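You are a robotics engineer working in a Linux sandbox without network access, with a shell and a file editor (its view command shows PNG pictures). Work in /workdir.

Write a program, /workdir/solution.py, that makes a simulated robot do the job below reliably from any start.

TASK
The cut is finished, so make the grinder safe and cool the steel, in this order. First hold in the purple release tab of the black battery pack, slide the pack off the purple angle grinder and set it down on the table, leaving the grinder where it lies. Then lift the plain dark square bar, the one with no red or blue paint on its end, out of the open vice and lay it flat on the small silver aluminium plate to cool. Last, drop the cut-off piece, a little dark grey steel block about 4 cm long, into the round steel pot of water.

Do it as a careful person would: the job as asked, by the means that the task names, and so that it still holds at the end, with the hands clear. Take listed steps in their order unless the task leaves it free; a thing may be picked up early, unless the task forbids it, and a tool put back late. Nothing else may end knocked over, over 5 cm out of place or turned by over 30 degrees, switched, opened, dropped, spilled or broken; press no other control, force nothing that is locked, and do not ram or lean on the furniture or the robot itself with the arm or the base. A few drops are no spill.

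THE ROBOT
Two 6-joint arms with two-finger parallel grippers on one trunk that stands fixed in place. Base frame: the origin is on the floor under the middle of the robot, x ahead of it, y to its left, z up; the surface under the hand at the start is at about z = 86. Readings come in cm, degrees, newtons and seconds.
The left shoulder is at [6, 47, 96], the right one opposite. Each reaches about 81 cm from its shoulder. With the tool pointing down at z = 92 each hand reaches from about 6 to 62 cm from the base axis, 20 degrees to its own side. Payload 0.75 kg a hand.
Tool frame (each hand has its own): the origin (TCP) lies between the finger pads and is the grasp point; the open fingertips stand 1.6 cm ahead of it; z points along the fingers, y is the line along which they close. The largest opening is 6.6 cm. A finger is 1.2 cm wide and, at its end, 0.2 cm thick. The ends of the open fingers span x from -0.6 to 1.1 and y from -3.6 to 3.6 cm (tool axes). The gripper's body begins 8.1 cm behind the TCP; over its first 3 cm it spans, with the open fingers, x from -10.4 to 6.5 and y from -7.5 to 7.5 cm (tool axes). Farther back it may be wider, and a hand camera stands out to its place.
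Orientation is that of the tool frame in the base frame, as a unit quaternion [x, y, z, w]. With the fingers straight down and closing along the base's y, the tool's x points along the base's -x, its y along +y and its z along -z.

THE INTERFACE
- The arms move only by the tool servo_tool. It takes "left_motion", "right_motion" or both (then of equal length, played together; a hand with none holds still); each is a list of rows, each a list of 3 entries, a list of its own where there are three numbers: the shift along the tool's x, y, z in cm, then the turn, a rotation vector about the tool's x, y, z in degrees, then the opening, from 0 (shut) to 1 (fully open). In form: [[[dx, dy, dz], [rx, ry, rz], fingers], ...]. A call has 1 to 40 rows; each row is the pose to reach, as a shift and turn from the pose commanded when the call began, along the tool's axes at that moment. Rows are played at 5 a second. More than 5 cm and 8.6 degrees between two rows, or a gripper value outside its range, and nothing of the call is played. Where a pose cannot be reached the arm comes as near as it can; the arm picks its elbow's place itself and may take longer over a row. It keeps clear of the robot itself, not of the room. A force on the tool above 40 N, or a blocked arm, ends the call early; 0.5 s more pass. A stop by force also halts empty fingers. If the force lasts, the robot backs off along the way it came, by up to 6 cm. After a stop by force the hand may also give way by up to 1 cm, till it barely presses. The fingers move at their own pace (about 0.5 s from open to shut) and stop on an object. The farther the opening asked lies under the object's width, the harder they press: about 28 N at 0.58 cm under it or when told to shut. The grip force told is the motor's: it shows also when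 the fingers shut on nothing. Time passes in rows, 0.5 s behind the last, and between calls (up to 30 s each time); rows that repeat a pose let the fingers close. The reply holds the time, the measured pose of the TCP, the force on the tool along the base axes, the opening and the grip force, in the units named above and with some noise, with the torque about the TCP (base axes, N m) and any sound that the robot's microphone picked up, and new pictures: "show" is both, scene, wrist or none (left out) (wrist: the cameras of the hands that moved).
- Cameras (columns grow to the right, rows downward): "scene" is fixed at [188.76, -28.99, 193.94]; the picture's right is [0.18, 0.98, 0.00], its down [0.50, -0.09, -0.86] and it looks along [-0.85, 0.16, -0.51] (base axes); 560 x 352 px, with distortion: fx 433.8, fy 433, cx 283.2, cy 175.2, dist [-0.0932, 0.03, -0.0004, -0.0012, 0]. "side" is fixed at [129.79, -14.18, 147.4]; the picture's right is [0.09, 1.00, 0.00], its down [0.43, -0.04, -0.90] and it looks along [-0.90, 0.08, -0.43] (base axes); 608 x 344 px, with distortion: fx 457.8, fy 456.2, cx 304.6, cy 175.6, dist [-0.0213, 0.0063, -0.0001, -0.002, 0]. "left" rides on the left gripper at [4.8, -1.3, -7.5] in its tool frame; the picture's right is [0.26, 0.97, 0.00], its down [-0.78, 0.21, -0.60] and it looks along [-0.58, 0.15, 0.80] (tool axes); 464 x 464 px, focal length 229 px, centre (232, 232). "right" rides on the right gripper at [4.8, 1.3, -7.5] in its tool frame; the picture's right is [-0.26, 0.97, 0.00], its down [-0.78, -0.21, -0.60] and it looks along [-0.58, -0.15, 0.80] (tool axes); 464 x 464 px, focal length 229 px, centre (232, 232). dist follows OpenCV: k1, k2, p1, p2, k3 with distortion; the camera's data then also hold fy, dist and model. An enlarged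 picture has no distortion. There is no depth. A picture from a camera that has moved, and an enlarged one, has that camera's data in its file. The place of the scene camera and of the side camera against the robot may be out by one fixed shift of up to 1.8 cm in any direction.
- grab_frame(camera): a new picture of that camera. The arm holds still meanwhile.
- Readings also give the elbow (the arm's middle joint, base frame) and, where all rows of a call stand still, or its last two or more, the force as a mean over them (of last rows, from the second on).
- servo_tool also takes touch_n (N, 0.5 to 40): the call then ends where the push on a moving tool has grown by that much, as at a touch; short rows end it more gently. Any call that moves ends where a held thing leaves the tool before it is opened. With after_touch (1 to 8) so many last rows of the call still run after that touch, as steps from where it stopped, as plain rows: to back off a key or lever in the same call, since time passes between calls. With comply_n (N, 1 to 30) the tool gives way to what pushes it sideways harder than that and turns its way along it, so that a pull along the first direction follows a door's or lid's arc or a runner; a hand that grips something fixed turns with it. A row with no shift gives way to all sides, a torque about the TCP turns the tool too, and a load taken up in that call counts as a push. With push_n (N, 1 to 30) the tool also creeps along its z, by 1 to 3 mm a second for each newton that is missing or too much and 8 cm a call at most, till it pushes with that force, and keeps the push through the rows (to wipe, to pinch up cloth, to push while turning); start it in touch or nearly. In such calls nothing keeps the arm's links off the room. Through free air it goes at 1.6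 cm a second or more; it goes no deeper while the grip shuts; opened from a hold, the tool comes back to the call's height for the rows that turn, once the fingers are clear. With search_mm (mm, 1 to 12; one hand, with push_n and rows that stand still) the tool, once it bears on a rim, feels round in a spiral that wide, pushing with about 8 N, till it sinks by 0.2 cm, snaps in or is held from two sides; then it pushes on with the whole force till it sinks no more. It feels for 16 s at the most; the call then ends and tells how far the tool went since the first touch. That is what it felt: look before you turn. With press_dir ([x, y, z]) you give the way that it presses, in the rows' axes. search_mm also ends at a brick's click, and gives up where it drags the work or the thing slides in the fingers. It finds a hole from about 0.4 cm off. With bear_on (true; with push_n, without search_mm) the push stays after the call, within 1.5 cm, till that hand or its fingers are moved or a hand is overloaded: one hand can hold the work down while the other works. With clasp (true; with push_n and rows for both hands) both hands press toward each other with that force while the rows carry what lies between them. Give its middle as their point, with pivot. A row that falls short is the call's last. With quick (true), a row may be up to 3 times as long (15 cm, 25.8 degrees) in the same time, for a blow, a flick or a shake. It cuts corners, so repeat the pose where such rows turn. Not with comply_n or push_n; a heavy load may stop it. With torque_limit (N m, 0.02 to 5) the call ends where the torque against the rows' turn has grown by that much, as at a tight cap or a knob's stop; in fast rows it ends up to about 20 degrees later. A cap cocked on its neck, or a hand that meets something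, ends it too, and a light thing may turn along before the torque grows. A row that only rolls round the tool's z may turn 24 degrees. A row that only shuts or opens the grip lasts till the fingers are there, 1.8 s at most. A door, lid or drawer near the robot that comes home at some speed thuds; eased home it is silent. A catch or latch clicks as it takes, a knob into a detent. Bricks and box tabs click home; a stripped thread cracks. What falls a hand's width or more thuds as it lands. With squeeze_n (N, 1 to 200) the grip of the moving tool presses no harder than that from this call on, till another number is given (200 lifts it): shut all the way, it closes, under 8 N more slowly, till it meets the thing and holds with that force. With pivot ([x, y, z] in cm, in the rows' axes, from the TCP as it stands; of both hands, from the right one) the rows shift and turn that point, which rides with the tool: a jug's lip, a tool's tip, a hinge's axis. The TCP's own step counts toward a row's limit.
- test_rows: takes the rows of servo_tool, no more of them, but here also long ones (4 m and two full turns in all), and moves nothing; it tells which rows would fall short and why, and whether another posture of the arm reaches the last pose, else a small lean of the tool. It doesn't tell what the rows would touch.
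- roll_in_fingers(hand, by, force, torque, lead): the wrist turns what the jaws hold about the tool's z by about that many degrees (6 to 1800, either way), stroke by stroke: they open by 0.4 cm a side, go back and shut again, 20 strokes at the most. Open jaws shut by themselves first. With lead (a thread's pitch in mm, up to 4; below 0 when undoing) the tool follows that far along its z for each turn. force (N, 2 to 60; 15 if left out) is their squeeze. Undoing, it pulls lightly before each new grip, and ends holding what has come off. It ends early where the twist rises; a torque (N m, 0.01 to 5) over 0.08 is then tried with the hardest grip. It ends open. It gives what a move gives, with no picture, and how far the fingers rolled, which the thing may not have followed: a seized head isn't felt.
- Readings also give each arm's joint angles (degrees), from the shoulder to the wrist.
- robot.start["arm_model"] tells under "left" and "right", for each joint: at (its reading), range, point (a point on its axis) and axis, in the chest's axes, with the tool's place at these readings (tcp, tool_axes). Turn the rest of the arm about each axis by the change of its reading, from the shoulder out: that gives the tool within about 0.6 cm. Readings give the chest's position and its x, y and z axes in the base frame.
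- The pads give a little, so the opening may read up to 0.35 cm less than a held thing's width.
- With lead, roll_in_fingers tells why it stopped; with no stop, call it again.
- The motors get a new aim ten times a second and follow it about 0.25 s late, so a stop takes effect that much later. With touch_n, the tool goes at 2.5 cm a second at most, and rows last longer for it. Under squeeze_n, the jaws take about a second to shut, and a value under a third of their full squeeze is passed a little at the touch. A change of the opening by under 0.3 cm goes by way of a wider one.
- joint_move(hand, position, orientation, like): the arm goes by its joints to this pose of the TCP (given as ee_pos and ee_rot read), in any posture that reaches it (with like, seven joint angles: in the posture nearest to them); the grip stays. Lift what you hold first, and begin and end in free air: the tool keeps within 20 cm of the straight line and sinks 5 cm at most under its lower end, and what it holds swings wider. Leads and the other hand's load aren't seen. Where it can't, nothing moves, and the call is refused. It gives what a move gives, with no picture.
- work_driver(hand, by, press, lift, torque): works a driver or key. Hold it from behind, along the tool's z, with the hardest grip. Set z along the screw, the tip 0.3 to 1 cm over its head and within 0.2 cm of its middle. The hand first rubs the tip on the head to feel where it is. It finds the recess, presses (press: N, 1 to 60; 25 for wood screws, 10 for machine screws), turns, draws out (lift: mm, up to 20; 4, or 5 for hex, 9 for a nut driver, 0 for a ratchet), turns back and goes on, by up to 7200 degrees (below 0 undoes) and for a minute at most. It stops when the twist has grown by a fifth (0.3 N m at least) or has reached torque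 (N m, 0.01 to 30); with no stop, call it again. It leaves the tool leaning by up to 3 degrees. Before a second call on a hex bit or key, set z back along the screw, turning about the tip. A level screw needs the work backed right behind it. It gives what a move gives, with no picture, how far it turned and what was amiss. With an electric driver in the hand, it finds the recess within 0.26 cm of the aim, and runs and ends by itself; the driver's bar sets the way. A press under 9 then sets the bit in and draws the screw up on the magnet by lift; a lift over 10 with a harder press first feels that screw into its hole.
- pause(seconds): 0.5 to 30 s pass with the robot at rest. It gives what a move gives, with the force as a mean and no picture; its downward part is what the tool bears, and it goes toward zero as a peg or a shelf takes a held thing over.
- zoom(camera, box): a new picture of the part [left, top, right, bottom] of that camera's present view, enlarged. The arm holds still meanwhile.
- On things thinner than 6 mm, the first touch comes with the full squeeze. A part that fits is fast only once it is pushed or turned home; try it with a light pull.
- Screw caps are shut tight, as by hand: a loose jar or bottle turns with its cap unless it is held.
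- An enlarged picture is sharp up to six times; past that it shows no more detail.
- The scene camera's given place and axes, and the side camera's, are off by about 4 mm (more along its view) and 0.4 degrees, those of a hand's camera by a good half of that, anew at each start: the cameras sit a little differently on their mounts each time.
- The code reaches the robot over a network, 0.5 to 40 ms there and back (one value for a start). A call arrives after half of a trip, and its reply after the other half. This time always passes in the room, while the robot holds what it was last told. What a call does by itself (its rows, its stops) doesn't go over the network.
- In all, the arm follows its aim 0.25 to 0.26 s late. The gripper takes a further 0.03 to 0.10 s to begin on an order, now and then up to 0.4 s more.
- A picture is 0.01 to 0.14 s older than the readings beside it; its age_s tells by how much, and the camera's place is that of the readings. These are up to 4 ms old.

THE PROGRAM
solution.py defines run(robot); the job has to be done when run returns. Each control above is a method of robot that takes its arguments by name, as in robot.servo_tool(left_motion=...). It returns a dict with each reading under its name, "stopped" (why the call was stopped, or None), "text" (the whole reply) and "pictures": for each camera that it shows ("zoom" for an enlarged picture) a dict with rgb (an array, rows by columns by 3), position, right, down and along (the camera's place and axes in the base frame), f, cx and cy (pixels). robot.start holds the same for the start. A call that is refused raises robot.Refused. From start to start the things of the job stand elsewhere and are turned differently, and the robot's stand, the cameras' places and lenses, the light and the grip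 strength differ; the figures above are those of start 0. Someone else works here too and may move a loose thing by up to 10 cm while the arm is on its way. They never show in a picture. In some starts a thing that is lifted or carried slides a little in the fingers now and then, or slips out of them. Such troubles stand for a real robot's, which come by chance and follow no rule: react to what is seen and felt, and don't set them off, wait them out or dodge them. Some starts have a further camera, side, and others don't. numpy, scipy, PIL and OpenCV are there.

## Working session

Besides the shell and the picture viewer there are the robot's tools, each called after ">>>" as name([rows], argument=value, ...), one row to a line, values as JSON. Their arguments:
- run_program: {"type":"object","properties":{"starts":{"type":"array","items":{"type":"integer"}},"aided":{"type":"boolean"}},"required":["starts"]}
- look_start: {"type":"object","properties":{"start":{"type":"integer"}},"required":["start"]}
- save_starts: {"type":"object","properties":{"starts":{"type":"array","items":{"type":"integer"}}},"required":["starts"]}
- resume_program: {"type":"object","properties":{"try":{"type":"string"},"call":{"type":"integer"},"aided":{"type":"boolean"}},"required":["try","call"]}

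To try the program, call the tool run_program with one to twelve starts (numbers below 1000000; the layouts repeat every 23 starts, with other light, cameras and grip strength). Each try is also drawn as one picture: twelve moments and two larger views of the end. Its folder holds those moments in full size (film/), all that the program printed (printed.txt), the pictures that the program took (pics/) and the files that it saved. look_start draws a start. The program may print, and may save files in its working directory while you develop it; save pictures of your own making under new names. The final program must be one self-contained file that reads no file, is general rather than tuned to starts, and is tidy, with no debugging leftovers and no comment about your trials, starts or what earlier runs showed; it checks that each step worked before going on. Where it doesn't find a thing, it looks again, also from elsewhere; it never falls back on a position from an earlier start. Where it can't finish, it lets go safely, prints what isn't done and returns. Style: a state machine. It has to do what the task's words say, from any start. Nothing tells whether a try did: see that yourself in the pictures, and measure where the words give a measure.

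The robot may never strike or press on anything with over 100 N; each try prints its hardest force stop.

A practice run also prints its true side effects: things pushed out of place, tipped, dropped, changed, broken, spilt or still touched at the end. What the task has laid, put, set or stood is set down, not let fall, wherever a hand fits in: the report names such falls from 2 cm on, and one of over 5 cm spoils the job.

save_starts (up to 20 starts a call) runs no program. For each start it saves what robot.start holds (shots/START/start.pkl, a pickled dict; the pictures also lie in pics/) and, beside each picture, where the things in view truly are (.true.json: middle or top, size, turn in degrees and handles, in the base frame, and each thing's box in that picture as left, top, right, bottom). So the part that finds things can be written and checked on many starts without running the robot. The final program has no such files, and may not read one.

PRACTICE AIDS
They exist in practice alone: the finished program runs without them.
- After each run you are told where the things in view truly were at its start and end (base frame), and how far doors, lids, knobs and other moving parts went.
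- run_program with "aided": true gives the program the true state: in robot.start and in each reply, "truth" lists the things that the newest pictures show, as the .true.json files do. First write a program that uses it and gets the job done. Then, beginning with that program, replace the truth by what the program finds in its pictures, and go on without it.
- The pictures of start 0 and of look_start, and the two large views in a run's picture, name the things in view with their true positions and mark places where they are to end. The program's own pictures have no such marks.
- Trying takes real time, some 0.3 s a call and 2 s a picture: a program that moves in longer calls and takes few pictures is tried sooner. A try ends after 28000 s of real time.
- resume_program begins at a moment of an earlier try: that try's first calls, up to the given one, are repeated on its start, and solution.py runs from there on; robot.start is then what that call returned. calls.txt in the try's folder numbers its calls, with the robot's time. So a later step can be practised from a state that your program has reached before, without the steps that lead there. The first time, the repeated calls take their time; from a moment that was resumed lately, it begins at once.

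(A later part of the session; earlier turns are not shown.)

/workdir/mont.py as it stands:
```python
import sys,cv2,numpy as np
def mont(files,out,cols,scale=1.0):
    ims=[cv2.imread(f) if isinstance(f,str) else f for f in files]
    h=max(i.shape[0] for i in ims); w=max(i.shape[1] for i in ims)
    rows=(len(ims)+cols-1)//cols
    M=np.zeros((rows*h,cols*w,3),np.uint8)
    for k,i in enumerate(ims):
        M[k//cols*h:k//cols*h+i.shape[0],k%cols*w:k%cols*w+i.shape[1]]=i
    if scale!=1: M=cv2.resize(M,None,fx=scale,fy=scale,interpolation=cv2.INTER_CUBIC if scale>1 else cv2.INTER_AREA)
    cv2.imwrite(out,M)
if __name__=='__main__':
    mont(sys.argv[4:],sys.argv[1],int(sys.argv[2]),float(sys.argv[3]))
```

View /workdir/v/a.png

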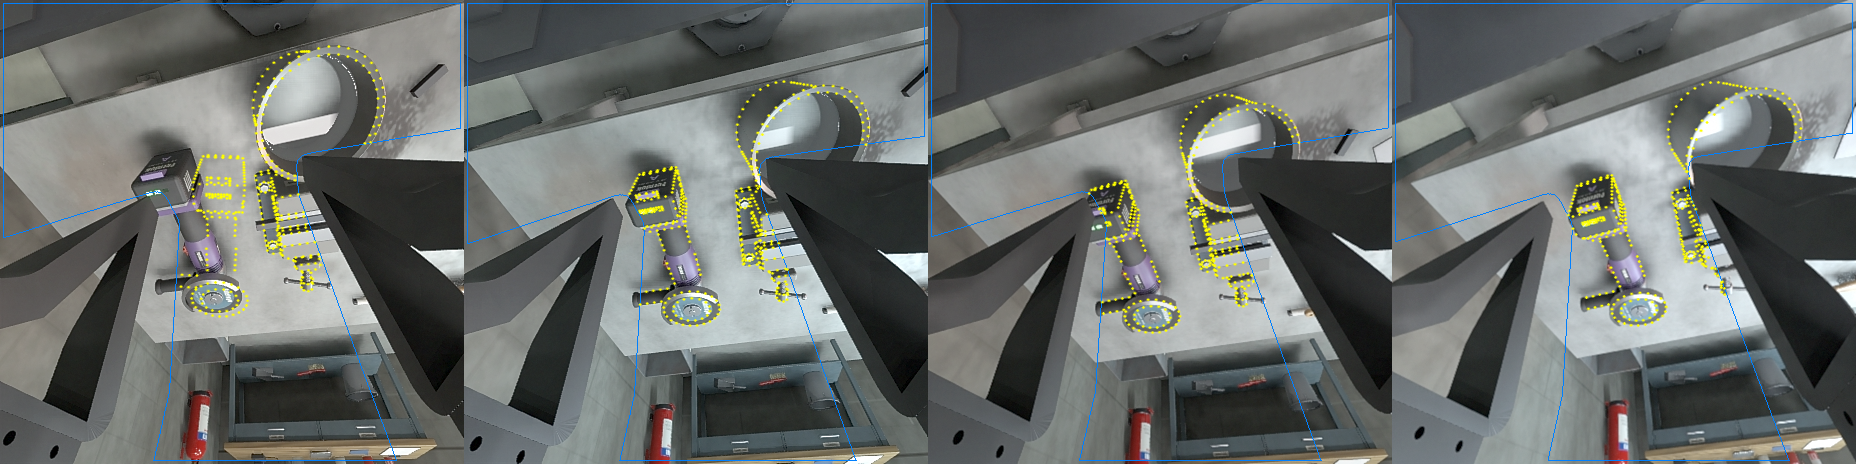

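```bash
cd /workdir && ls && wc -l src/* && cat src/a_geom.py src/b_things.py
```

```text
arm0.py
calib.py
dev.py
dumptruth.py
e1.py
e10.py
e2.py
e3.py
e4.py
e5.py
e6.py
e7.py
e8.py
e9.py
errmodel.py
explib.py
fingers.py
fit0.pkl
fit1.pkl
fitdev.py
fitdims.py
kin.py
lib.py
model0.py
mont.py
pics
reach.py
rect.py
runs
sfm.py
shots
showlog.py
solution.py
src
start0
t1.py
v
  171 src/a_geom.py
   72 src/b_things.py
  175 src/c_vision.py
  173 src/d_arm.py
  185 src/e_world.py
  776 total
from collections import Counter, namedtuple
from itertools import product

import cv2
import numpy as np
from scipy.spatial.transform import Rotation

# ---------------------------------------------------------------- geometry (cm, degrees)

X, Y, Z = np.eye(3)
DOWN = np.diag([-1.0, 1.0, -1.0])


def vec(*a):
    return np.array(a, float)


def unit(v):
    return v / (np.linalg.norm(v, axis=-1, keepdims=True) + 1e-12)


def rot(turn):
    x, y, z = np.radians(turn)
    angle = np.sqrt(x * x + y * y + z * z) + 1e-12
    K = np.array([[0, -z, y], [z, 0, -x], [-y, x, 0]]) / angle
    return np.eye(3) + np.sin(angle) * K + (1 - np.cos(angle)) * K @ K


def rotvec(R):
    return Rotation.from_matrix(R).as_rotvec(degrees=True)


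def angle_about(axis, a, b):
    """The turn about `axis` that takes the direction a toward b."""
    return np.degrees(np.arctan2(np.linalg.det([axis, a, b]), a @ b - (a @ axis) * (b @ axis)))


def wrap(angle, period=360.0):
    return (angle + period / 2) % period - period / 2


class Pose:
    """A rigid frame: `pose(points)` maps into the parent, `a @ b` chains, `~a` inverts."""

    def __init__(self, p=(0, 0, 0), R=None):
        self.p = np.array(p, float)
        self.R = np.eye(3) if R is None else np.array(R, float)

    def __call__(self, points):
        return np.asarray(points, float) @ self.R.T + self.p

    def __matmul__(self, other):
        return Pose(self(other.p), self.R @ other.R)

    def __invert__(self):
        return Pose(-self.R.T @ self.p, self.R.T)

    def moved(self, shift=(0, 0, 0), turn=(0, 0, 0)):
        """Shifted, and turned about its own origin, along the parent's axes."""
        return Pose(self.p + shift, rot(turn) @ self.R)

    @property
    def yaw(self):
        return np.degrees(np.arctan2(self.R[1, 0], self.R[0, 0]))


def placed(x, y, z, yaw):
    return Pose((x, y, z), rot(yaw * Z))


# ---------------------------------------------------------------- shapes

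class Box:
    """A box with edges rounded by r. `weight` says how well its edges show (0: it only hides)."""

    def __init__(self, x, y, z, r=0.0, weight=1.0):
        self.lo, self.hi = np.array([x, y, z], float).T
        self.r, self.weight = r, weight

    def edges(self, eye, spacing):
        lo, hi = self.lo + self.r, self.hi - self.r
        for k in range(3):
            i, j = (k + 1) % 3, (k + 2) % 3
            for si, sj in ((-1, -1), (-1, 1), (1, -1), (1, 1)):
                a, b = si * np.eye(3)[i], sj * np.eye(3)[j]
                middle = np.where(a + b > 0, hi, lo)
                middle[k] = (lo[k] + hi[k]) / 2
                to_eye = eye - middle
                facing = vec(to_eye @ a, to_eye @ b) - self.r
                if facing.max() <= 0:
                    continue
                length = hi[k] - lo[k]
                n = int(np.clip(round(length / (spacing * np.linalg.norm(to_eye))), 1, 40))
                tangent = np.eye(3)[k]
                if facing.min() > 0:
                    out, weight = unit(a + b), self.weight * (0.7 if self.r < 0.1 else 0.3)
                else:
                    out, weight = unit(np.cross(tangent, to_eye)), self.weight
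                    out = out * np.sign(out @ (a + b))
                s = ((np.arange(n) + 0.5) / n - 0.5) * length
                yield middle + self.r * out + s[:, None] * tangent, np.tile(tangent, (n, 1)), length / n, weight

    def corners(self):
        return np.array(list(product(*zip(self.lo, self.hi))))

    def hides(self, eye, points):
        margin = 0.3 * self.r + 0.02
        ray = points - eye
        ray = np.where(np.abs(ray) < 1e-9, 1e-9, ray)
        a, b = (self.lo + margin - eye) / ray, (self.hi - margin - eye) / ray
        near, far = np.minimum(a, b).max(1), np.maximum(a, b).min(1)
        return (near < far) & (near < 1) & (far > 0)

    def distance(self, points):
        q = np.maximum(self.lo - points, points - self.hi)
        return np.linalg.norm(np.maximum(q, 0), axis=-1) + np.minimum(q.max(-1), 0)


class Cylinder:
    """A cylinder along one of the frame's axes; `rings` are the ends whose outline shows."""

    def __init__(self, axis, centre, span, radius, weight=1.0, rings=(0, 1), sides=True):
        self.k, self.span, self.radius = axis, span, radius
        self.weight, self.rings, self.sides = weight, rings, sides
        self.axis = np.eye(3)[axis]
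        self.centre = np.insert(vec(*centre), axis, 0.0)

    def edges(self, eye, spacing):
        u, v = np.eye(3)[(self.k + 1) % 3], np.eye(3)[(self.k + 2) % 3]
        to_eye = eye - self.centre
        step = spacing * np.linalg.norm(to_eye - np.mean(self.span) * self.axis)
        n = int(np.clip(2 * np.pi * self.radius / step, 8, 60))
        angle = 2 * np.pi * np.arange(n)[:, None] / n
        radial = np.cos(angle) * u + np.sin(angle) * v
        for end in self.rings:
            points = self.centre + self.span[end] * self.axis + self.radius * radial
            shows = (((eye - points) * radial).sum(1) > 0) | ((eye[self.k] - self.span[end]) * (end - 0.5) > 0)
            yield points[shows], np.cross(self.axis, radial)[shows], min(2 * np.pi / n, 0.3) * self.radius, self.weight
        across = to_eye - (to_eye @ self.axis) * self.axis
        cos = self.radius / np.linalg.norm(across)
        if self.sides and cos < 1:
            length = self.span[1] - self.span[0]
            n = int(np.clip(round(length / step), 1, 40))
            s = self.span[0] + (np.arange(n)[:, None] + 0.5) / n * length
            for side in (-1, 1):
                out = cos * unit(across) + side * np.sqrt(1 - cos ** 2) * np.cross(self.axis, unit(across))
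                yield self.centre + self.radius * out + s * self.axis, np.tile(self.axis, (n, 1)), length / n, self.weight

    def corners(self):
        ring = [rot(turn * self.axis) @ np.roll(self.axis, 1) * self.radius for turn in range(0, 360, 20)]
        return np.array([self.centre + end * self.axis + out for end in self.span for out in ring])

    def hides(self, eye, points):
        ray, start = points - eye, eye - self.centre
        along = np.where(np.abs(ray[:, self.k]) < 1e-9, 1e-9, ray[:, self.k])
        a, b = (self.span[0] + 0.02 - eye[self.k]) / along, (self.span[1] - 0.02 - eye[self.k]) / along
        ray, start = ray * (1 - self.axis), start * (1 - self.axis)
        qa, qb = (ray ** 2).sum(1) + 1e-12, ray @ start
        root = qb ** 2 - qa * (start @ start - (self.radius - 0.03) ** 2)
        half = np.sqrt(np.maximum(root, 0))
        near = np.maximum(np.minimum(a, b), (-qb - half) / qa)
        far = np.minimum(np.maximum(a, b), (-qb + half) / qa)
        return (root > 0) & (near < far) & (near < 1) & (far > 0)

    def distance(self, points):
        along = points[..., self.k]
        q = np.stack([np.linalg.norm((points - self.centre) * (1 - self.axis), axis=-1) - self.radius,
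                      np.maximum(self.span[0] - along, along - self.span[1])], -1)
        return np.linalg.norm(np.maximum(q, 0), axis=-1) + np.minimum(q.max(-1), 0)


# ---------------------------------------------------------------- the things (origins under their middles)

TABLE = 86.0
FLOORS = {"vice": 8.5, "plate": 0.4, "pot": 0.4}      # how high each of these bears what lies on or in it
PACK_SEAT = Pose((-14.0, 0, 0.85))                    # the pack on its rails, in the grinder's frame
JAW_SEAT = Pose((-4.1, 0, 0), rot(90 * Z))            # between the jaws, in the vice's frame

# `period` is the turn after which a thing looks the same; `step` is the grid on which it is sought.
Kind = namedtuple("Kind", "parts size period step")


def pack_parts(x=0.0, z=0.0):
    """The battery pack: body, grey shoe (toward +x), top of the release tab (toward -x) and lamps."""
    return [Box((x - 2.5, x + 2), (-3.55, 3.55), (z, z + 10.5), 0.5),
            Box((x + 2, x + 2.6), (-3, 3), (z + 0.3, z + 9.8), 0.2),
            Box((x - 3.17, x - 2.5), (-1.5, 1.5), (z + 10, z + 10.1)),
            *(Box((x - 1, x - 0.48), (y - 0.4, y + 0.4), (z + 10.5, z + 10.57)) for y in (-1.2, 0, 1.2))]


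GRINDER = [Box((-11.1, -9), (-3.65, 3.65), (0.05, 8.42), 0.5),
           Box((-16.4, -11.1), (-3.4, 3.4), (0, 0.8), 0.2, 0.5),
           Cylinder(0, (0, 3.55), (-9, -1), 2.7, 1, ()),
           Cylinder(0, (0, 3.55), (1, 9), 3.1, 1, ()),
           Cylinder(2, (13.1, 0), (0, 8), 3.0, 0),
           Cylinder(1, (13.1, 3.3), (-14, -5), 1.4, 0.5, ()),
           Cylinder(2, (13.1, 0), (8.25, 8.45), 6.2, 1, (1,), False),
           Cylinder(2, (13.1, 0), (8.45, 8.5), 4.1, 1, (1,), False)]
VICE = [Box((-9.8, 9.8), (-7.5, 7.5), (0, 1.3), 0.4),
        Box((-9.3, -5.3), (-5, 5), (1.3, 9.35), 0.4),
        Box((-6.1, -5.3), (-5, 5), (8.5, 9.5)),
        Box((-5.3, -2.9), (-5, 5), (1.4, 8.5)),
        Box((-2.3, 0.3), (-5, 5), (8.5, 9.5)),
        Box((0.3, 3.7), (-5, 5), (3.1, 9.4), 0.4),
        Box((-2.9, 9.7), (-4, 4), (1.4, 3)),
        Box((7.7, 9.7), (-2.4, 2.4), (3, 7.4), 0.4),
        Cylinder(0, (0, 5.6), (3.7, 14.5), 0.85, 0.3, ()),
        Cylinder(0, (0, 5.6), (14.5, 16.9), 1.2, 0.5),
        *(Cylinder(2, (x, y), (1.3, 1.55), 1.05, 1, (1,), False) for x in (-7.3, 6.7) for y in (-6.2, 6.2))]
POT = [Cylinder(2, (0, 0), (0.3, 12.7), 6.2, 0.5, (0,)),
       Cylinder(2, (0, 0), (12.7, 12.9), 6.45, 1, (1,), False),
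       Cylinder(2, (0, 0), (12.9, 12.95), 5.9, 1, (1,), False)]

KINDS = {"grinder with pack": Kind(GRINDER + pack_parts(PACK_SEAT.p[0], PACK_SEAT.p[2]), vec(35, 13, 11), 360, 1.5),
         "grinder": Kind(GRINDER, vec(35, 13, 9), 360, 1.5),
         "pack": Kind(pack_parts(), vec(5.2, 7.1, 10.5), 360, 0.8),
         "vice": Kind(VICE, vec(20, 15, 9.5), 360, 1.2),
         "pot": Kind(POT, vec(13, 13, 13), 0, 0.8),
         "plate": Kind([Box((-7.5, 7.5), (-5, 5), (0, 0.4))], vec(15, 10, 0.4), 180, 0.8),
         "bar": Kind([Box((-11, 11), (-0.6, 0.6), (0, 1.2))], vec(22, 1.2, 1.2), 180, 0.6),
         "piece": Kind([Box((-2, 2), (-0.6, 0.6), (0, 1.2))], vec(4, 1.2, 1.2), 180, 0.4)}


def lump(z0, x0, y0, z1, x1=None, y1=None):
    """The eight corners of a body whose rectangular section changes evenly from z0 to z1."""
    return np.array([(x, y, z) for z, xs, ys in ((z0, x0, y0), (z1, x1 or x0, y1 or y0)) for x in xs for y in ys], float)


def bounds(name):
    x, y, z = KINDS[name].size
    return lump(0, (-x / 2, x / 2), (-y / 2, y / 2), z)


def fill(corners, spacing=1.5):
    """Points spread through a lump."""
    cube = corners.reshape(2, 2, 2, 3)
    for axis in range(3):
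        a, b = cube.take([0], axis), cube.take([1], axis)
        count = int(np.linalg.norm(b - a, axis=-1).max() / spacing) + 2
        cube = np.concatenate([a + (b - a) * s for s in np.linspace(0, 1, count)], axis)
    return cube.reshape(-1, 3)
```

```bash
cd /workdir && cat src/c_vision.py src/e_world.py
```

```text
# ---------------------------------------------------------------- pictures

# Points on the edges of things, each with the stretch of edge that it stands for.
Marks = namedtuple("Marks", "points spans weights owner")


def outline(things, eye, spacing):
    """The edges of the (name, pose) pairs that show from `eye`, about `spacing` radians apart."""
    parts = [(owner, part, pose) for owner, (name, pose) in enumerate(things) for part in KINDS[name].parts]
    rows = [np.c_[pose(points), tangents @ pose.R.T * length, np.tile((weight, owner, k), (len(points), 1))]
            for k, (owner, part, pose) in enumerate(parts) if part.weight
            for points, tangents, length, weight in part.edges((~pose)(eye), spacing)]
    rows = np.vstack(rows + [np.zeros((0, 9))])
    for k, (_, part, pose) in enumerate(parts):
        rows = rows[(rows[:, 8] == k) | ~part.hides((~pose)(eye), (~pose)(rows[:, :3]))]
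    return Marks(rows[:, :3], rows[:, 3:6], rows[:, 6], rows[:, 7].astype(int))


def only(marks, chosen):
    return Marks(*(column[chosen] for column in marks))


class View:
    """One picture: where its camera is, and how plainly edges of each direction show in it."""

    DIRECTIONS = 12
    BLURS = vec(1.2, 1.8, 2.7, 4.0, 6.0)
    TONES = np.array([[0.3, 0.5, 0.2], [1, -1, 0], [-0.5, -0.5, 1]], "f4")

    def __init__(self, camera, picture):
        self.camera, self.rgb = camera, picture["rgb"]
        self.f, self.centre = picture["f"], vec(picture["cx"], picture["cy"]) - 0.5
        axes = np.array([picture["right"], picture["down"], picture["along"]]).T
        self.told = self.pose = Pose(picture["position"], Rotation.from_matrix(axes).as_matrix())
        self.height, self.width = self.rgb.shape[:2]
        self.open = np.pad(np.ones((self.height - 6, self.width - 6), "u1"), 3)
        self.tones = cv2.GaussianBlur(np.log(self.rgb.astype("f4") + 25) @ self.TONES.T, (0, 0), 0.7)
        self.ridges, self.faint = self.find_ridges()
        self.blurred = {}

    def find_ridges(self):
        """For each direction, thin lines where the picture changes across it; and the change that is just noise."""
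        dx, dy = (cv2.Sobel(self.tones, cv2.CV_32F, i, 1 - i, scale=1 / 8) for i in (1, 0))
        v, u = np.mgrid[-5:6, -5:6]
        strengths, crests = [], []
        for angle in np.pi * np.arange(self.DIRECTIONS) / self.DIRECTIONS:
            c, s = float(np.cos(angle)), float(np.sin(angle))
            streak = np.exp(-0.5 * ((u * c + v * s) / 2.5) ** 2 - 0.5 * ((v * c - u * s) / 0.5) ** 2)
            change = cv2.filter2D(dy * c - dx * s, -1, streak / streak.sum())
            strength = np.sqrt(cv2.transform(change * change, np.ones((1, 3))))
            beside = [cv2.warpAffine(strength, np.array([[1, 0, -k * s], [0, 1, k * c]]), (self.width, self.height))
                      for k in (-1, 1)]
            strengths.append(strength)
            crests.append((strength >= beside[0]) & (strength > beside[1]))
        strengths = np.array(strengths)
        faint = 0.006 + 2 * float(np.median(strengths[:, ::4, ::4]))
        crests = np.array(crests) & (strengths > 0.85 * strengths.max(0))
        return crests * strengths ** 2 / (strengths ** 2 + faint ** 2), faint

    def evidence(self, blur):
        """For each direction and pixel, up to 1 for an edge of that direction within `blur` pixels."""
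        blur = self.BLURS[np.abs(np.log(self.BLURS / blur)).argmin()]
        if blur not in self.blurred:
            near = np.array([cv2.GaussianBlur(layer * self.open, (0, 0), blur) for layer in self.ridges])
            near = np.minimum(near * np.float32(2.5 * blur), 1)
            self.blurred[blur] = 1.25 * (near - near.mean(0))
        return self.blurred[blur]

    def depth(self, points):
        return (points - self.pose.p) @ self.pose.R[:, 2]

    def project(self, points):
        local = (points - self.pose.p) @ self.pose.R
        return self.f * local[..., :2] / np.maximum(local[..., 2:], 0.3) + self.centre

    def cover(self, mask, points, margin):
        """Clears in `mask` what the hull of `points` hides, and `margin` pixels round it."""
        points = points[self.depth(points) > 0.5]
        if len(points) > 2:
            hull = cv2.convexHull(np.clip(self.project(points), -9000, 9000).astype("i4"))
            cv2.fillConvexPoly(mask, hull, 0)
            cv2.polylines(mask, [hull], True, 0, int(2 * margin) + 1)

    def index(self, u, v):
        return np.clip(v + 0.5, 0, self.height - 1).astype("i4") * self.width + np.clip(u + 0.5, 0, self.width - 1).astype("i4")

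    def shows(self, points):
        return (self.open.take(self.index(*self.project(points).T)) > 0) & (self.depth(points) > 1)

    def strokes(self, marks):
        """The marks in pixels: places, half stretches, offsets of their direction's layer, and weights."""
        places = self.project(marks.points)
        halves = self.project(marks.points + marks.spans / 2) - places
        layers = np.round(np.arctan2(halves[:, 1], halves[:, 0]) / np.pi * self.DIRECTIONS).astype("i4") % self.DIRECTIONS
        weights = marks.weights * np.minimum(np.linalg.norm(halves, axis=1) / 4, 1)
        return places, halves, layers * self.open.size, weights

    def match(self, marks, reach):
        """For each mark: its normal, how far along that the picture's edge lies, and how sure that is."""
        places, halves, _, _ = self.strokes(marks)
        normals = unit(halves) @ np.array([[0, 1.0], [-1, 0]])
        offsets = np.arange(-int(2.5 * reach + 2), int(2.5 * reach + 2) + 0.1, 0.5)
        grid = (places[:, None, None] + offsets[:, None, None] * normals[:, None, None]
                + np.linspace(-0.8, 0.8, 5)[:, None] * halves[:, None, None])
        profile = cv2.remap(self.tones, grid.reshape(len(places), -1, 2).astype("f4"), None, cv2.INTER_LINEAR,
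                            borderMode=cv2.BORDER_REPLICATE).reshape(len(places), -1, 5, 3).mean(2)
        change = np.linalg.norm(profile[:, 2:] - profile[:, :-2], axis=-1)
        a, b, c = change[:, :-2], change[:, 1:-1], change[:, 2:]
        peaks = offsets[2:-2] + 0.5 * np.clip(0.5 * (a - c) / (a - 2 * b + c - 1e-9), -0.5, 0.5)
        votes = ((b >= a) & (b > c)) * b ** 2 / (b ** 2 + (1.5 * self.faint) ** 2) * (1 + 5 * np.minimum(b, 0.2))
        votes = votes * np.exp(-0.5 * (peaks / reach) ** 2)
        total = votes.sum(1)
        return normals, (votes * peaks).sum(1) / (total + 1e-9), total / (total + 0.3)


class Search:
    """Seeks one thing, lying at a given height, in several views at once."""

    def __init__(self, name, height, views, masks):
        self.name, self.kind, self.height = name, KINDS[name], height
        self.views, self.masks = views, masks
        self.layers = {}

    def rate(self, x, y, yaw, shifts, tolerance):
        """The share of the thing's edges that the pictures bear out, for each shift from (x, y)."""
        pose, total = placed(x, y, self.height, yaw), np.zeros(len(shifts), "c8")
        slack = np.abs(shifts).max() + self.kind.size.max() / 2
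        for k, (view, mask) in enumerate(zip(self.views, self.masks)):
            depth, place = view.depth(pose.p), view.project(pose.p)
            beyond = np.maximum(-place, place - (view.width, view.height)).max()
            if depth < 2 or beyond > 2 * slack * view.f / depth:
                continue
            blur = view.BLURS[np.abs(np.log(view.BLURS * depth / (tolerance * view.f))).argmin()]
            if (k, blur) not in self.layers:
                self.layers[k, blur] = ((view.evidence(blur) + np.complex64(1j)) * mask).ravel()
            spacing = np.clip(self.kind.size.max() / 12 / depth, 3 / view.f, None)
            marks = outline([(self.name, pose)], view.pose.p, spacing)
            _, halves, layers, _ = view.strokes(marks)
            weights = marks.weights * np.linalg.norm(halves, axis=1)
            local = ((marks.points - view.pose.p) @ view.pose.R).astype("f4")
            moved = (shifts @ view.pose.R[:2]).astype("f4")
            scale = np.float32(view.f) / np.maximum(moved[:, 2:] + local[:, 2], 0.3)
            u, v = ((moved[:, i:i + 1] + local[:, i]) * scale + np.float32(view.centre[i]) for i in (0, 1))
            total += self.layers[k, blur].take(layers + view.index(u, v)) @ (weights / (weights.sum() + 1e-9)).astype("c8")
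        return total.real / np.maximum(total.imag + 0.1, 0.75)

    def best(self, x, y, yaws, reach, step, tolerance):
        line = np.arange(-round(reach / step), round(reach / step) + 1) * step
        shifts = np.stack(np.meshgrid(line, line), -1).reshape(-1, 2)
        for yaw in yaws:
            rates = self.rate(x, y, yaw, shifts, tolerance)
            yield rates.max(), x + shifts[rates.argmax(), 0], y + shifts[rates.argmax(), 1], yaw

    def run(self, centre, reach, yaw=0.0, swing=180.0):
        """The likeliest places within `reach` (x, y) of `centre` and `swing` of `yaw`, as (rate, pose), best first."""
        step, period = self.kind.step, self.kind.period
        turn = np.degrees(2.6 * step / np.hypot(*self.kind.size[:2]))
        swing = min(swing, period / 2)
        yaws = yaw + np.linspace(-swing, swing, 2 * int(np.ceil(swing / turn)) + 1)
        side = max(0.4 * min(np.linalg.norm(view.pose.p - centre) for view in self.views), 8.0)
        counts = np.ceil(2 * np.ones(2) * reach / side).astype(int)
        xs, ys = (centre[i] + (np.ones(2) * reach)[i] * ((2 * np.arange(n) + 1) / n - 1) for i, n in enumerate(counts))
        rough = sorted((found for x in xs for y in ys
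                        for found in self.best(x, y, yaws, np.max(reach / counts), step, 0.5 * step)), reverse=True)
        leads = []
        for found in rough:
            if len(leads) < 6 and all(np.hypot(found[1] - lead[1], found[2] - lead[2]) > 2 * step
                                      or abs(wrap(found[3] - lead[3], period or 1)) > 3 * turn for lead in leads):
                leads.append(found)
        for share, tolerance in ((0.4, 0.3 * step), (0.15, 0.15)):
            turns = share * turn * (np.arange(-2, 3) if period else np.zeros(1))
            leads = [max(self.best(x, y, yaw + turns, 3 * share * step, share * step, tolerance)) for _, x, y, yaw in leads]
        return [(float(rate), placed(x, y, self.height, yaw)) for rate, x, y, yaw in sorted(leads, reverse=True)]


# ---------------------------------------------------------------- what is known of the scene

class World:
    """A Kalman filter over the things' places, the joints' offsets and the cameras' mounting errors."""

    def __init__(self, arms):
        self.arms = arms
        self.anchors = {}                 # where each thing was last found
        self.random = np.random.default_rng(0)
        spreads = {name: (1, 1, 1) for name in KINDS}
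        spreads.update({camera: (0.35,) * 3 + (0.3,) * 3 for camera in ("scene", "side")})
        for side in arms:
            spreads.update({side: (0.15,) * 3 + (0.2,) * 3, side + " joints": (2, 0.4, 0.5, 4, 1.5, 3.5)})
        ends = np.cumsum([len(spread) for spread in spreads.values()])
        self.slots = {key: slice(end - len(spread), end) for (key, spread), end in zip(spreads.items(), ends)}
        self.x = np.zeros(ends[-1])
        self.P = np.diag(np.concatenate(list(spreads.values())) ** 2.0)
        shared = np.zeros((len(self.x), 3))
        shared[self.slots["scene"]][:3] = shared[self.slots["side"]][:3] = 0.8 * np.eye(3)
        self.P += shared @ shared.T
        self.last_q = {side: arm.q for side, arm in arms.items()}
        for arm in arms.values():         # the readings are off by degrees, but only by millimetres at the fingers
            typical = Pose(arm.shoulder + 41 * X, DOWN)
            rows = np.zeros((3, len(self.x)))
            rows[:, self.slots[arm.side + " joints"]] = np.radians(
                [np.cross(axis, typical.p - point) for axis, point in arm.hinges(arm.ik(typical))]).T
            self.P = self.narrowed(rows.T @ rows / 0.5 ** 2)

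    def narrowed(self, information):
        P = np.linalg.solve(np.eye(len(self.x)) + self.P @ information, self.P)
        return (P + P.T) / 2

    def __contains__(self, name):
        return name in self.anchors

    def __getitem__(self, name):
        x, y, yaw = self.x[self.slots[name]]
        return self.anchors[name].moved((x, y, 0), yaw * Z)

    def put(self, name, pose, spread=0.7):
        slot = self.slots[name]
        self.anchors[name] = pose
        self.x[slot] = self.P[slot, :] = self.P[:, slot] = 0
        self.P[slot, slot] = np.diag([spread, spread, np.degrees(2 * spread / KINDS[name].size[0])]) ** 2

    def forget(self, name):
        self.anchors.pop(name, None)

    def doubt(self, arm):
        """How uncertain the hand's orientation still is, in degrees."""
        slot = self.slots[arm.side + " joints"]
        axes = np.array([axis for axis, _ in arm.hinges(arm.q)])
        return np.sqrt(np.trace(axes.T @ self.P[slot, slot] @ axes))

    # ---- from the unknowns to pixels

    def aim(self, view):
        """Gives the view its camera's pose as now estimated."""
        error = self.x[self.slots[view.camera]]
        view.pose = view.told @ Pose(error[:3], rot(error[3:])) if view.camera in self.arms else view.told.moved(*error.reshape(2, 3))
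        if view.camera in self.arms:
            arm = self.arms[view.camera]
            view.pose = arm.fk(arm.q + self.x[self.slots[arm.side + " joints"]]) @ ~arm.fk(arm.q) @ view.pose

    def marks(self, view, names, pixels):
        """The visible edges of the named things; their owners count through the known things."""
        self.aim(view)
        marks = outline([(name, self[name]) for name in self.anchors], view.pose.p, pixels / view.f)
        named = np.array([name in names for name in self.anchors], bool)
        return only(marks, named[marks.owner] & view.shows(marks.points))

    def jacobian(self, view, marks):
        """How far each mark moves in the picture for a unit of each unknown."""
        speed = np.zeros((len(marks.points), len(self.x), 3))

        def turning(axis, origin):
            return np.radians(np.cross(axis, marks.points - origin))

        axes = view.pose.R.T if view.camera in self.arms else np.eye(3)
        first = self.slots[view.camera].start
        for k, axis in enumerate(axes):
            speed[:, first + k], speed[:, first + 3 + k] = -axis, -turning(axis, view.pose.p)
        if view.camera in self.arms:
            arm, slot = self.arms[view.camera], self.slots[view.camera + " joints"]
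            speed[:, slot] = -np.stack([turning(*hinge) for hinge in arm.hinges(arm.q + self.x[slot])], 1)
        for owner, name in enumerate(self.anchors):
            own, first = marks.owner == owner, self.slots[name].start
            speed[own, first], speed[own, first + 1] = X, Y
            speed[own, first + 2] = turning(Z, self[name].p)[own] * bool(KINDS[name].period)
        local, speed = (marks.points - view.pose.p) @ view.pose.R, speed @ view.pose.R
        flow = speed[..., :2] - speed[..., 2:] * (local[:, None, :2] / local[:, None, 2:])
        return (view.f * flow / local[:, None, 2:]).transpose(0, 2, 1)

    # ---- learning from a picture

    def align(self, view, names, prior):
        """Moves the unknowns, within their uncertainty, to where the edges fit the picture best."""
        root = np.linalg.cholesky(self.P)
        for spread in (1.3, 0.3):
            marks = self.marks(view, names, 12)
            if len(marks.points) < 8:
                return
            flow = self.jacobian(view, marks) @ root
            _, sizes, basis = np.linalg.svd(flow.reshape(-1, len(self.x)), full_matrices=False)
            sizes = sizes / np.sqrt(len(flow))
            if sizes[0] * spread < 1.3:
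                return
            basis, sizes = basis[sizes > 0.4], sizes[sizes > 0.4]
            flow, so_far = (flow @ basis.T).astype("f4"), basis @ np.linalg.solve(root, self.x - prior)
            places, _, layers, weights = view.strokes(marks)
            best, step = np.zeros((1, len(sizes))), np.full(len(sizes), spread)
            for blur in view.BLURS[view.BLURS <= sizes[0] * spread][::-1]:
                count = (3000 if len(best) > 1 else 12000) // len(best)
                trials = np.repeat(best, count, 0)
                trials = np.vstack([best, trials + step * self.random.normal(size=trials.shape)]).astype("f4")
                u, v = (np.float32(places[:, i]) + trials @ flow[:, i].T for i in (0, 1))
                rates = view.evidence(blur).take(layers + view.index(u, v)) @ np.float32(weights / (weights.sum() + 10))
                best = trials[np.argsort(((trials + so_far) ** 2).sum(1) / 250 - rates)[:40]]
                step = np.minimum(0.5 * step, 0.6 * blur / sizes)
            self.x = self.x + root @ (best[0] @ basis)

    def refine(self, view, names, prior):
        """Draws the edges onto the picture's; gives the uncertainty that is left."""
        P = self.P
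        for reach in (3, 2, 1.5, 1.2, 1):
            marks = self.marks(view, names, 8)
            if not len(marks.points):
                break
            normals, offsets, sure = view.match(marks, reach)
            weights = view.strokes(marks)[3]
            weights = weights * sure / (1 + np.bincount(marks.owner, weights) / 25)[marks.owner]
            weights = weights / (0.7 ** 2 + (0.06 * view.f / view.depth(marks.points)) ** 2)
            J = np.einsum("ni,nik->nk", normals, self.jacobian(view, marks))
            P = self.narrowed(J.T @ (J * weights[:, None]))
            self.x = prior + P @ (J.T @ (weights * (offsets + J @ (self.x - prior))))
        return P

    def support(self, view, names):
        """For each named thing in view: the share of its edges that the picture bears out, and their amount."""
        marks = self.marks(view, names, 8)
        places, _, layers, weights = view.strokes(marks)
        found = view.evidence(1.8).take(layers + view.index(*places.T))
        amounts, sums = (np.bincount(marks.owner, w, len(self.anchors)) for w in (weights, weights * found))
        return {name: (total / amount, amount) for name, total, amount in zip(self.anchors, sums, amounts) if amount > 1}

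    def absorb(self, view, names):
        """Learns from the named things in one view; gives those that are not where they were."""
        prior = self.x.copy()
        self.align(view, names, prior)
        P = self.refine(view, names, prior)
        support = self.support(view, names)
        borne_out = [name for name, (share, _) in support.items() if share > 0.25]
        if not borne_out:
            self.x, P = prior, self.P
        elif len(borne_out) < len(support):
            P = self.refine(view, borne_out, prior)
        self.P = P
        for side, arm in self.arms.items():
            arm.offset = self.x[self.slots[side + " joints"]].copy()
        return [name for name, (_, amount) in support.items() if name not in borne_out and amount > 15]

    def admit(self, view):
        """Readies a new picture: blanks the robot out of it and allows for play in the joints."""
        self.aim(view)
        for side, arm in self.arms.items():
            own = side == view.camera
            if own:
                travel = min(np.abs(arm.q - self.last_q[side]).max() / 15, 1.0)
                slot, self.last_q[side] = self.slots[side + " joints"], arm.q
                self.P[slot, slot] += (0.1 + travel) * np.diag(vec(0.12, 0.1, 0.1, 0.2, 0.2, 0.2) ** 2)
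            shape = arm.fingers(arm.width) + arm.held() + ([] if own else arm.HOUSING + [arm.CAMERA])
            for corners in [arm.pose(part) for part in shape] + ([] if own else arm.limbs(arm.q)):
                view.cover(view.open, fill(corners, 4), 8 if own else 3)

    def search(self, name, views, centre, reach, on=None, **turned):
        """The likeliest places of a thing that lies on the table, or on the thing named by `on`."""
        masks = [view.open.copy() for view in views]
        for view, mask in zip(views, masks):
            self.aim(view)
            for other in set(self.anchors) - {name, on, "plate"}:
                for part in KINDS[other].parts:
                    view.cover(mask, self[other](part.corners()), 2)
        return Search(name, TABLE + FLOORS.get(on, 0.0), views, masks).run(centre, reach, **turned)
```

```bash
cd /workdir && cat src/d_arm.py lib.py t1.py
```

```text
# ---------------------------------------------------------------- an arm

class Trouble(Exception):
    """A step did not go as planned."""


class Arm:
    """Moves one hand to true poses, allowing for the joints' offsets, sag and friction."""

    TIPS = 1.6
    WIDEST = 6.6
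    HOUSING = [lump(-8.1, (-2.8, 2.8), (-7.5, 7.5), -11.3),
               lump(-9.4, (-11.1, -6), (-2.2, 2.2), -13.6),
               lump(-11, (-7, 2.8), (-2.6, 2.6), -14),
               lump(-14, (-2.8, 2.8), (-2.8, 2.8), -22)]
    CAMERA = lump(-7.3, (2.8, 6.5), (-2.4, 2.4), -10)

    def __init__(self, robot, side):
        self.robot, self.side = robot, side
        model = robot.start["arm_model"][side]
        chest = Pose(robot.start["chest position"], np.array(robot.start["chest axes"]).T)
        self.used = [i for i, (lo, hi) in enumerate(model["range"]) if hi > lo]
        self.home = np.array(model["at"])[self.used]
        self.limits = np.array(model["range"])[self.used]
        self.points = chest(model["point"])[self.used]
        self.axes = unit(np.array(model["axis"])[self.used] @ chest.R.T)
        self.tool = chest @ Pose(model["tcp"], Rotation.from_matrix(np.array(model["tool_axes"]).T).as_matrix())
        self.shoulder = self.points[1]
        self.offset = np.zeros(6)         # true joint angles less the readings
        self.opening = self.WIDEST        # what the fingers are told
        self.load = None                  # the held thing's name, and its pose in the tool's frame
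        self.heard = ""
        self.read(robot.start)
        self.goal, self.play = self.q, np.zeros(6)

    def read(self, reply):
        self.q = np.array(reply[self.side + "_joint angles"])[self.used]
        self.width = reply[self.side + "_gripper_width"]

    # ---- kinematics

    def links(self, q):
        frames = [Pose()]
        for axis, point, turn in zip(self.axes, self.points, q - self.home):
            R = rot(axis * turn)
            frames.append(frames[-1] @ Pose(point - R @ point, R))
        return frames

    def fk(self, q):
        return self.links(q)[-1] @ self.tool

    @property
    def pose(self):
        return self.fk(self.q + self.offset)

    def hinges(self, q):
        """Each joint's axis and a point on it."""
        return [(frame.R @ axis, frame(point)) for frame, axis, point in zip(self.links(q), self.axes, self.points)]

    def ik(self, pose, stretch=0.98):
        """The readings that put the tool truly at `pose`, elbow up; None if there are none."""
        a, (_, shoulder, elbow, _, wrist, _) = self.axes, self.points
        aim = (pose @ ~self.tool)(wrist) - shoulder
        upper, fore = elbow - shoulder, wrist - elbow
        cos = (aim @ aim - upper @ upper - fore @ fore) / (2 * np.linalg.norm(upper) * np.linalg.norm(fore))
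        if abs(cos) > stretch:
            return None
        d = np.zeros(6)
        d[0] = angle_about(a[0], np.cross(a[1], Z), aim)
        d[2] = np.degrees(np.arccos(cos)) - angle_about(a[2], upper, fore)
        d[1] = angle_about(a[1], upper + rot(a[2] * d[2]) @ fore, rot(-a[0] * d[0]) @ aim)
        rest = (rot(a[0] * d[0]) @ rot(a[1] * d[1]) @ rot(a[2] * d[2])).T @ pose.R @ self.tool.R.T
        roll = rest @ a[5]
        d[3] = angle_about(a[3], a[5], roll)
        d[4] = angle_about(a[4], a[5], rot(-a[3] * d[3]) @ roll)
        d[5] = angle_about(a[5], a[4], (rot(a[3] * d[3]) @ rot(a[4] * d[4])).T @ rest @ a[4])
        q = wrap(self.home + d - self.offset)
        return q if np.all((q > self.limits[:, 0] + 2) & (q < self.limits[:, 1] - 2)) and q[4] > 10 else None

    def easy_ik(self, pose):
        """As ik, but only for postures that leave room to move about."""
        q = self.ik(pose, 0.92)
        roomy = q is not None and np.all((q > self.limits[:, 0] + 10) & (q < self.limits[:, 1] - 8))
        return q if roomy and q[4] > 22 and abs(q[3]) < 80 else None

    # ---- its shape

    def fingers(self, width):
        """The fingers as lumps in the tool's frame."""
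        a = width / 2
        finger = [lump(self.TIPS, (-0.65, 0.65), (a, a + 0.25), -4.6, (-3.1, 3.1), (a, a + 2.2)),
                  lump(-4.6, (-3.1, 3.1), (a, a + 2.2), -8.1, (-2.2, 2.2), (a - 0.5, a + 2.6))]
        return [part * (1, side, 1) for side in (-1, 1) for part in finger]

    def limbs(self, q):
        """The upper arm and the forearm as lumps in the base frame."""
        _, (axis, shoulder), (_, elbow), _, (_, wrist), _ = self.hinges(q + self.offset)
        return [Pose(a, np.c_[np.cross(axis, unit(b - a)), axis, unit(b - a)])(
            lump(-3, (-thick, thick), (-thick, thick), np.linalg.norm(b - a) + 3))
            for a, b, thick in ((shoulder, elbow, 5.5), (elbow, wrist, 3.5))]

    def held(self):
        return [self.load[1](bounds(self.load[0]))] if self.load else []

    # ---- motion

    def give(self, q):
        """How far each joint sags at `q`, and how far friction holds it back from there."""
        out = np.linalg.norm((self.links(q)[4](self.points[4]) - self.shoulder)[:2])
        return vec(0, 1.1, 0.35, 0, 0, 0), vec(0.15, 0.3 + 0.02 * out, 0.38, 0.2, 0.2, 0.15)

    def follow(self, path, free=True, hold=2):
        """Plays joint goals. A `free` move is one through air, so where it ends tells how the joints sag."""
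        back = ~self.fk(self.goal - self.give(self.goal)[0] + self.play)
        previous, rows = self.q if free else self.goal, []
        for q in path:
            sag, friction = self.give(q)
            self.play = np.clip(self.play + 10 * (q - previous), -friction, friction)
            step, previous = back @ self.fk(q - sag + self.play), q
            rows.append([step.p.tolist(), rotvec(step.R).tolist(), self.opening / self.WIDEST])
        reply = self.robot.servo_tool(**{self.side + "_motion": rows + rows[-1:] * hold})
        self.read(reply)
        self.heard += str(reply.get("heard", ""))
        self.goal = self.q if free or reply["stopped"] else path[-1]
        self.play = sag if reply["stopped"] else np.clip(self.play + path[-1] - self.goal, -friction, friction)
        if reply["stopped"]:
            raise Trouble(reply["stopped"])

    def straight(self, start, end, step):
        """Joint goals along the straight line between two poses; None if it leaves the arm's reach."""
        shift, turn = end.p - start.p, rotvec(end.R @ start.R.T)
        count = min(int(max(np.linalg.norm(shift), np.linalg.norm(turn) / 2.5) / step) + 1, 36)
        path = [self.ik(start.moved(shift * k / count, turn * k / count)) for k in range(1, count + 1)]
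        return None if any(q is None for q in path) else path

    def line(self, end, step=1.2, free=True):
        path = self.straight(self.pose if free else self.fk(self.goal + self.offset), end, step)
        if path is None:
            raise Trouble("a pose is out of reach")
        self.follow(path, free)

    def settle(self, pose, within=0.2):
        for _ in range(3):
            if np.linalg.norm(self.pose.p - pose.p) > within:
                self.line(pose)

    def swing(self, corners):
        """Goes by the joints through the given readings."""
        path = [self.q]
        for q in corners:
            start, end = self.fk(path[-1]), self.fk(q)
            count = int(max(np.abs((q - path[-1]) / (2, 2, 3, 4, 4, 5)).max(), np.linalg.norm(end.p - start.p) / 2.2,
                            np.linalg.norm(rotvec(end.R @ start.R.T)) / 5)) + 1
            path += list(np.linspace(path[-1], q, count + 1)[1:])
        for first in range(1, len(path), 24):
            self.follow(path[first:first + 24])

    def grip(self, opening):
        """Opens or shuts the fingers where the hand is."""
        self.opening = opening
        self.follow([self.goal], free=False, hold=5)

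    def lower(self, pose, farthest):
        """Goes down past `pose` until something bears the hand up, then stops pressing."""
        self.line(pose.moved(1.0 * Z), 0.5)
        start = self.pose
        for depth in np.arange(0.35, 1.0 + farthest, 0.35):
            self.line(start.moved(-depth * Z), free=False)
            if self.pose.p[2] - (start.p[2] - depth) > 0.55:
                return self.follow([self.q])
        raise Trouble("nothing bore the load where it was to be set down")


import glob,pickle,json,sys,time,os
for _f in sorted(glob.glob('/workdir/src/[a-z]_*.py')): exec(compile(open(_f).read(),_f,'exec'))
from mont import mont
np.set_printoptions(precision=2,suppress=True,linewidth=200)
cv2.setNumThreads(1)
class Fake: pass
def truth(i):
    T={}
    for f in glob.glob(f'/workdir/shots/{i%23}/pics/*.true.json'):
        for t in json.load(open(f))['things']: T[t['name']]=t
    c=lambda n:np.array(T[n]['centre'])
    g=lambda n,h=0:placed(*c(n)[:2],86+h,T[n]['yaw'])
    b=c('square steel bar'); p=c('battery pack')
    return {'grinder with pack':placed(p[0]+14,p[1],86,0),'vice':placed(b[0]+4.7,b[1]-2.5,86,0),'pot':g('quench pot'),'bar':g('square steel bar',8.5),'plate':g('aluminium coupon'),'piece':g('steel sample')}
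def undist(p,zoom=1):
    if 'dist' not in p: return p
    K=np.array([[p['f'],0,p['cx']-.5],[0,p['fy'],p['cy']-.5],[0,0,1]]); K2=K.copy(); K2[1,1]=p['f']
    return dict(p,rgb=cv2.undistort(p['rgb'],K,p['dist'],None,K2))
def draw(W,view,scale=1,mask=True,extra=()):
    im=cv2.resize(np.ascontiguousarray(view.rgb[...,::-1]),None,fx=scale,fy=scale,interpolation=cv2.INTER_CUBIC); im=(255*(im/255.)**.7).astype('u1')
    if mask:
        cs,_=cv2.findContours(cv2.resize(view.open,im.shape[1::-1],interpolation=0),cv2.RETR_LIST,cv2.CHAIN_APPROX_SIMPLE); cv2.drawContours(im,cs,-1,(255,128,0),1)
    m=W.marks(view,list(W.anchors),7)
    for P,col in [(m.points,(0,255,255))]+[(outline([e],view.pose.p,5/view.f).points,(0,0,255)) for e in extra]:
        for u in (view.project(P)+.5)*scale-.5:
            if abs(u).max()<5000: cv2.circle(im,tuple(map(int,u*16)),12,col,-1,cv2.LINE_AA,4)
    return im
def err(name,a,b): return np.r_[(a.p-b.p)[:2],wrap(a.yaw-b.yaw,KINDS[name].period or 1e-6)]
from lib import *
ims=[]
for i in map(int,sys.argv[1:]):
    rb=Fake(); rb.start=pickle.load(open(f'shots/{i}/start.pkl','rb')); T=truth(i)
    arms={s:Arm(rb,s) for s in('left','right')}; W=World(arms)
    t0=time.time(); v=View('scene',undist(rb.start['pictures']['scene'])); W.admit(v); out=f'{i} view {time.time()-t0:.1f}'
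    for n in('grinder with pack','vice','pot'):
        t0=time.time(); r=W.search(n,[v],vec(50,0,86),vec(28,56)); out+=f' | {n[:4]} {r[0][0]:.2f} {max([0]+[s for s,p in r if np.linalg.norm(p.p-r[0][1].p)>4]):.2f} {err(n,r[0][1],T[n])} {time.time()-t0:.0f}s'
        W.put(n,r[0][1],2); W.absorb(v,[n])
    print(out)
    h=View('right',rb.start['pictures']['right']); W.admit(h); t0=time.time(); lost=W.absorb(h,list(W.anchors)); print('    ',lost,{k[:4]:np.array(a) for k,a in W.support(h,list(W.anchors)).items()},arms['right'].offset,f'{W.doubt(arms["right"]):.2f} {time.time()-t0:.1f}s')
    ims.append(draw(W,h))
mont(ims,'v/a.png',4,1)
```

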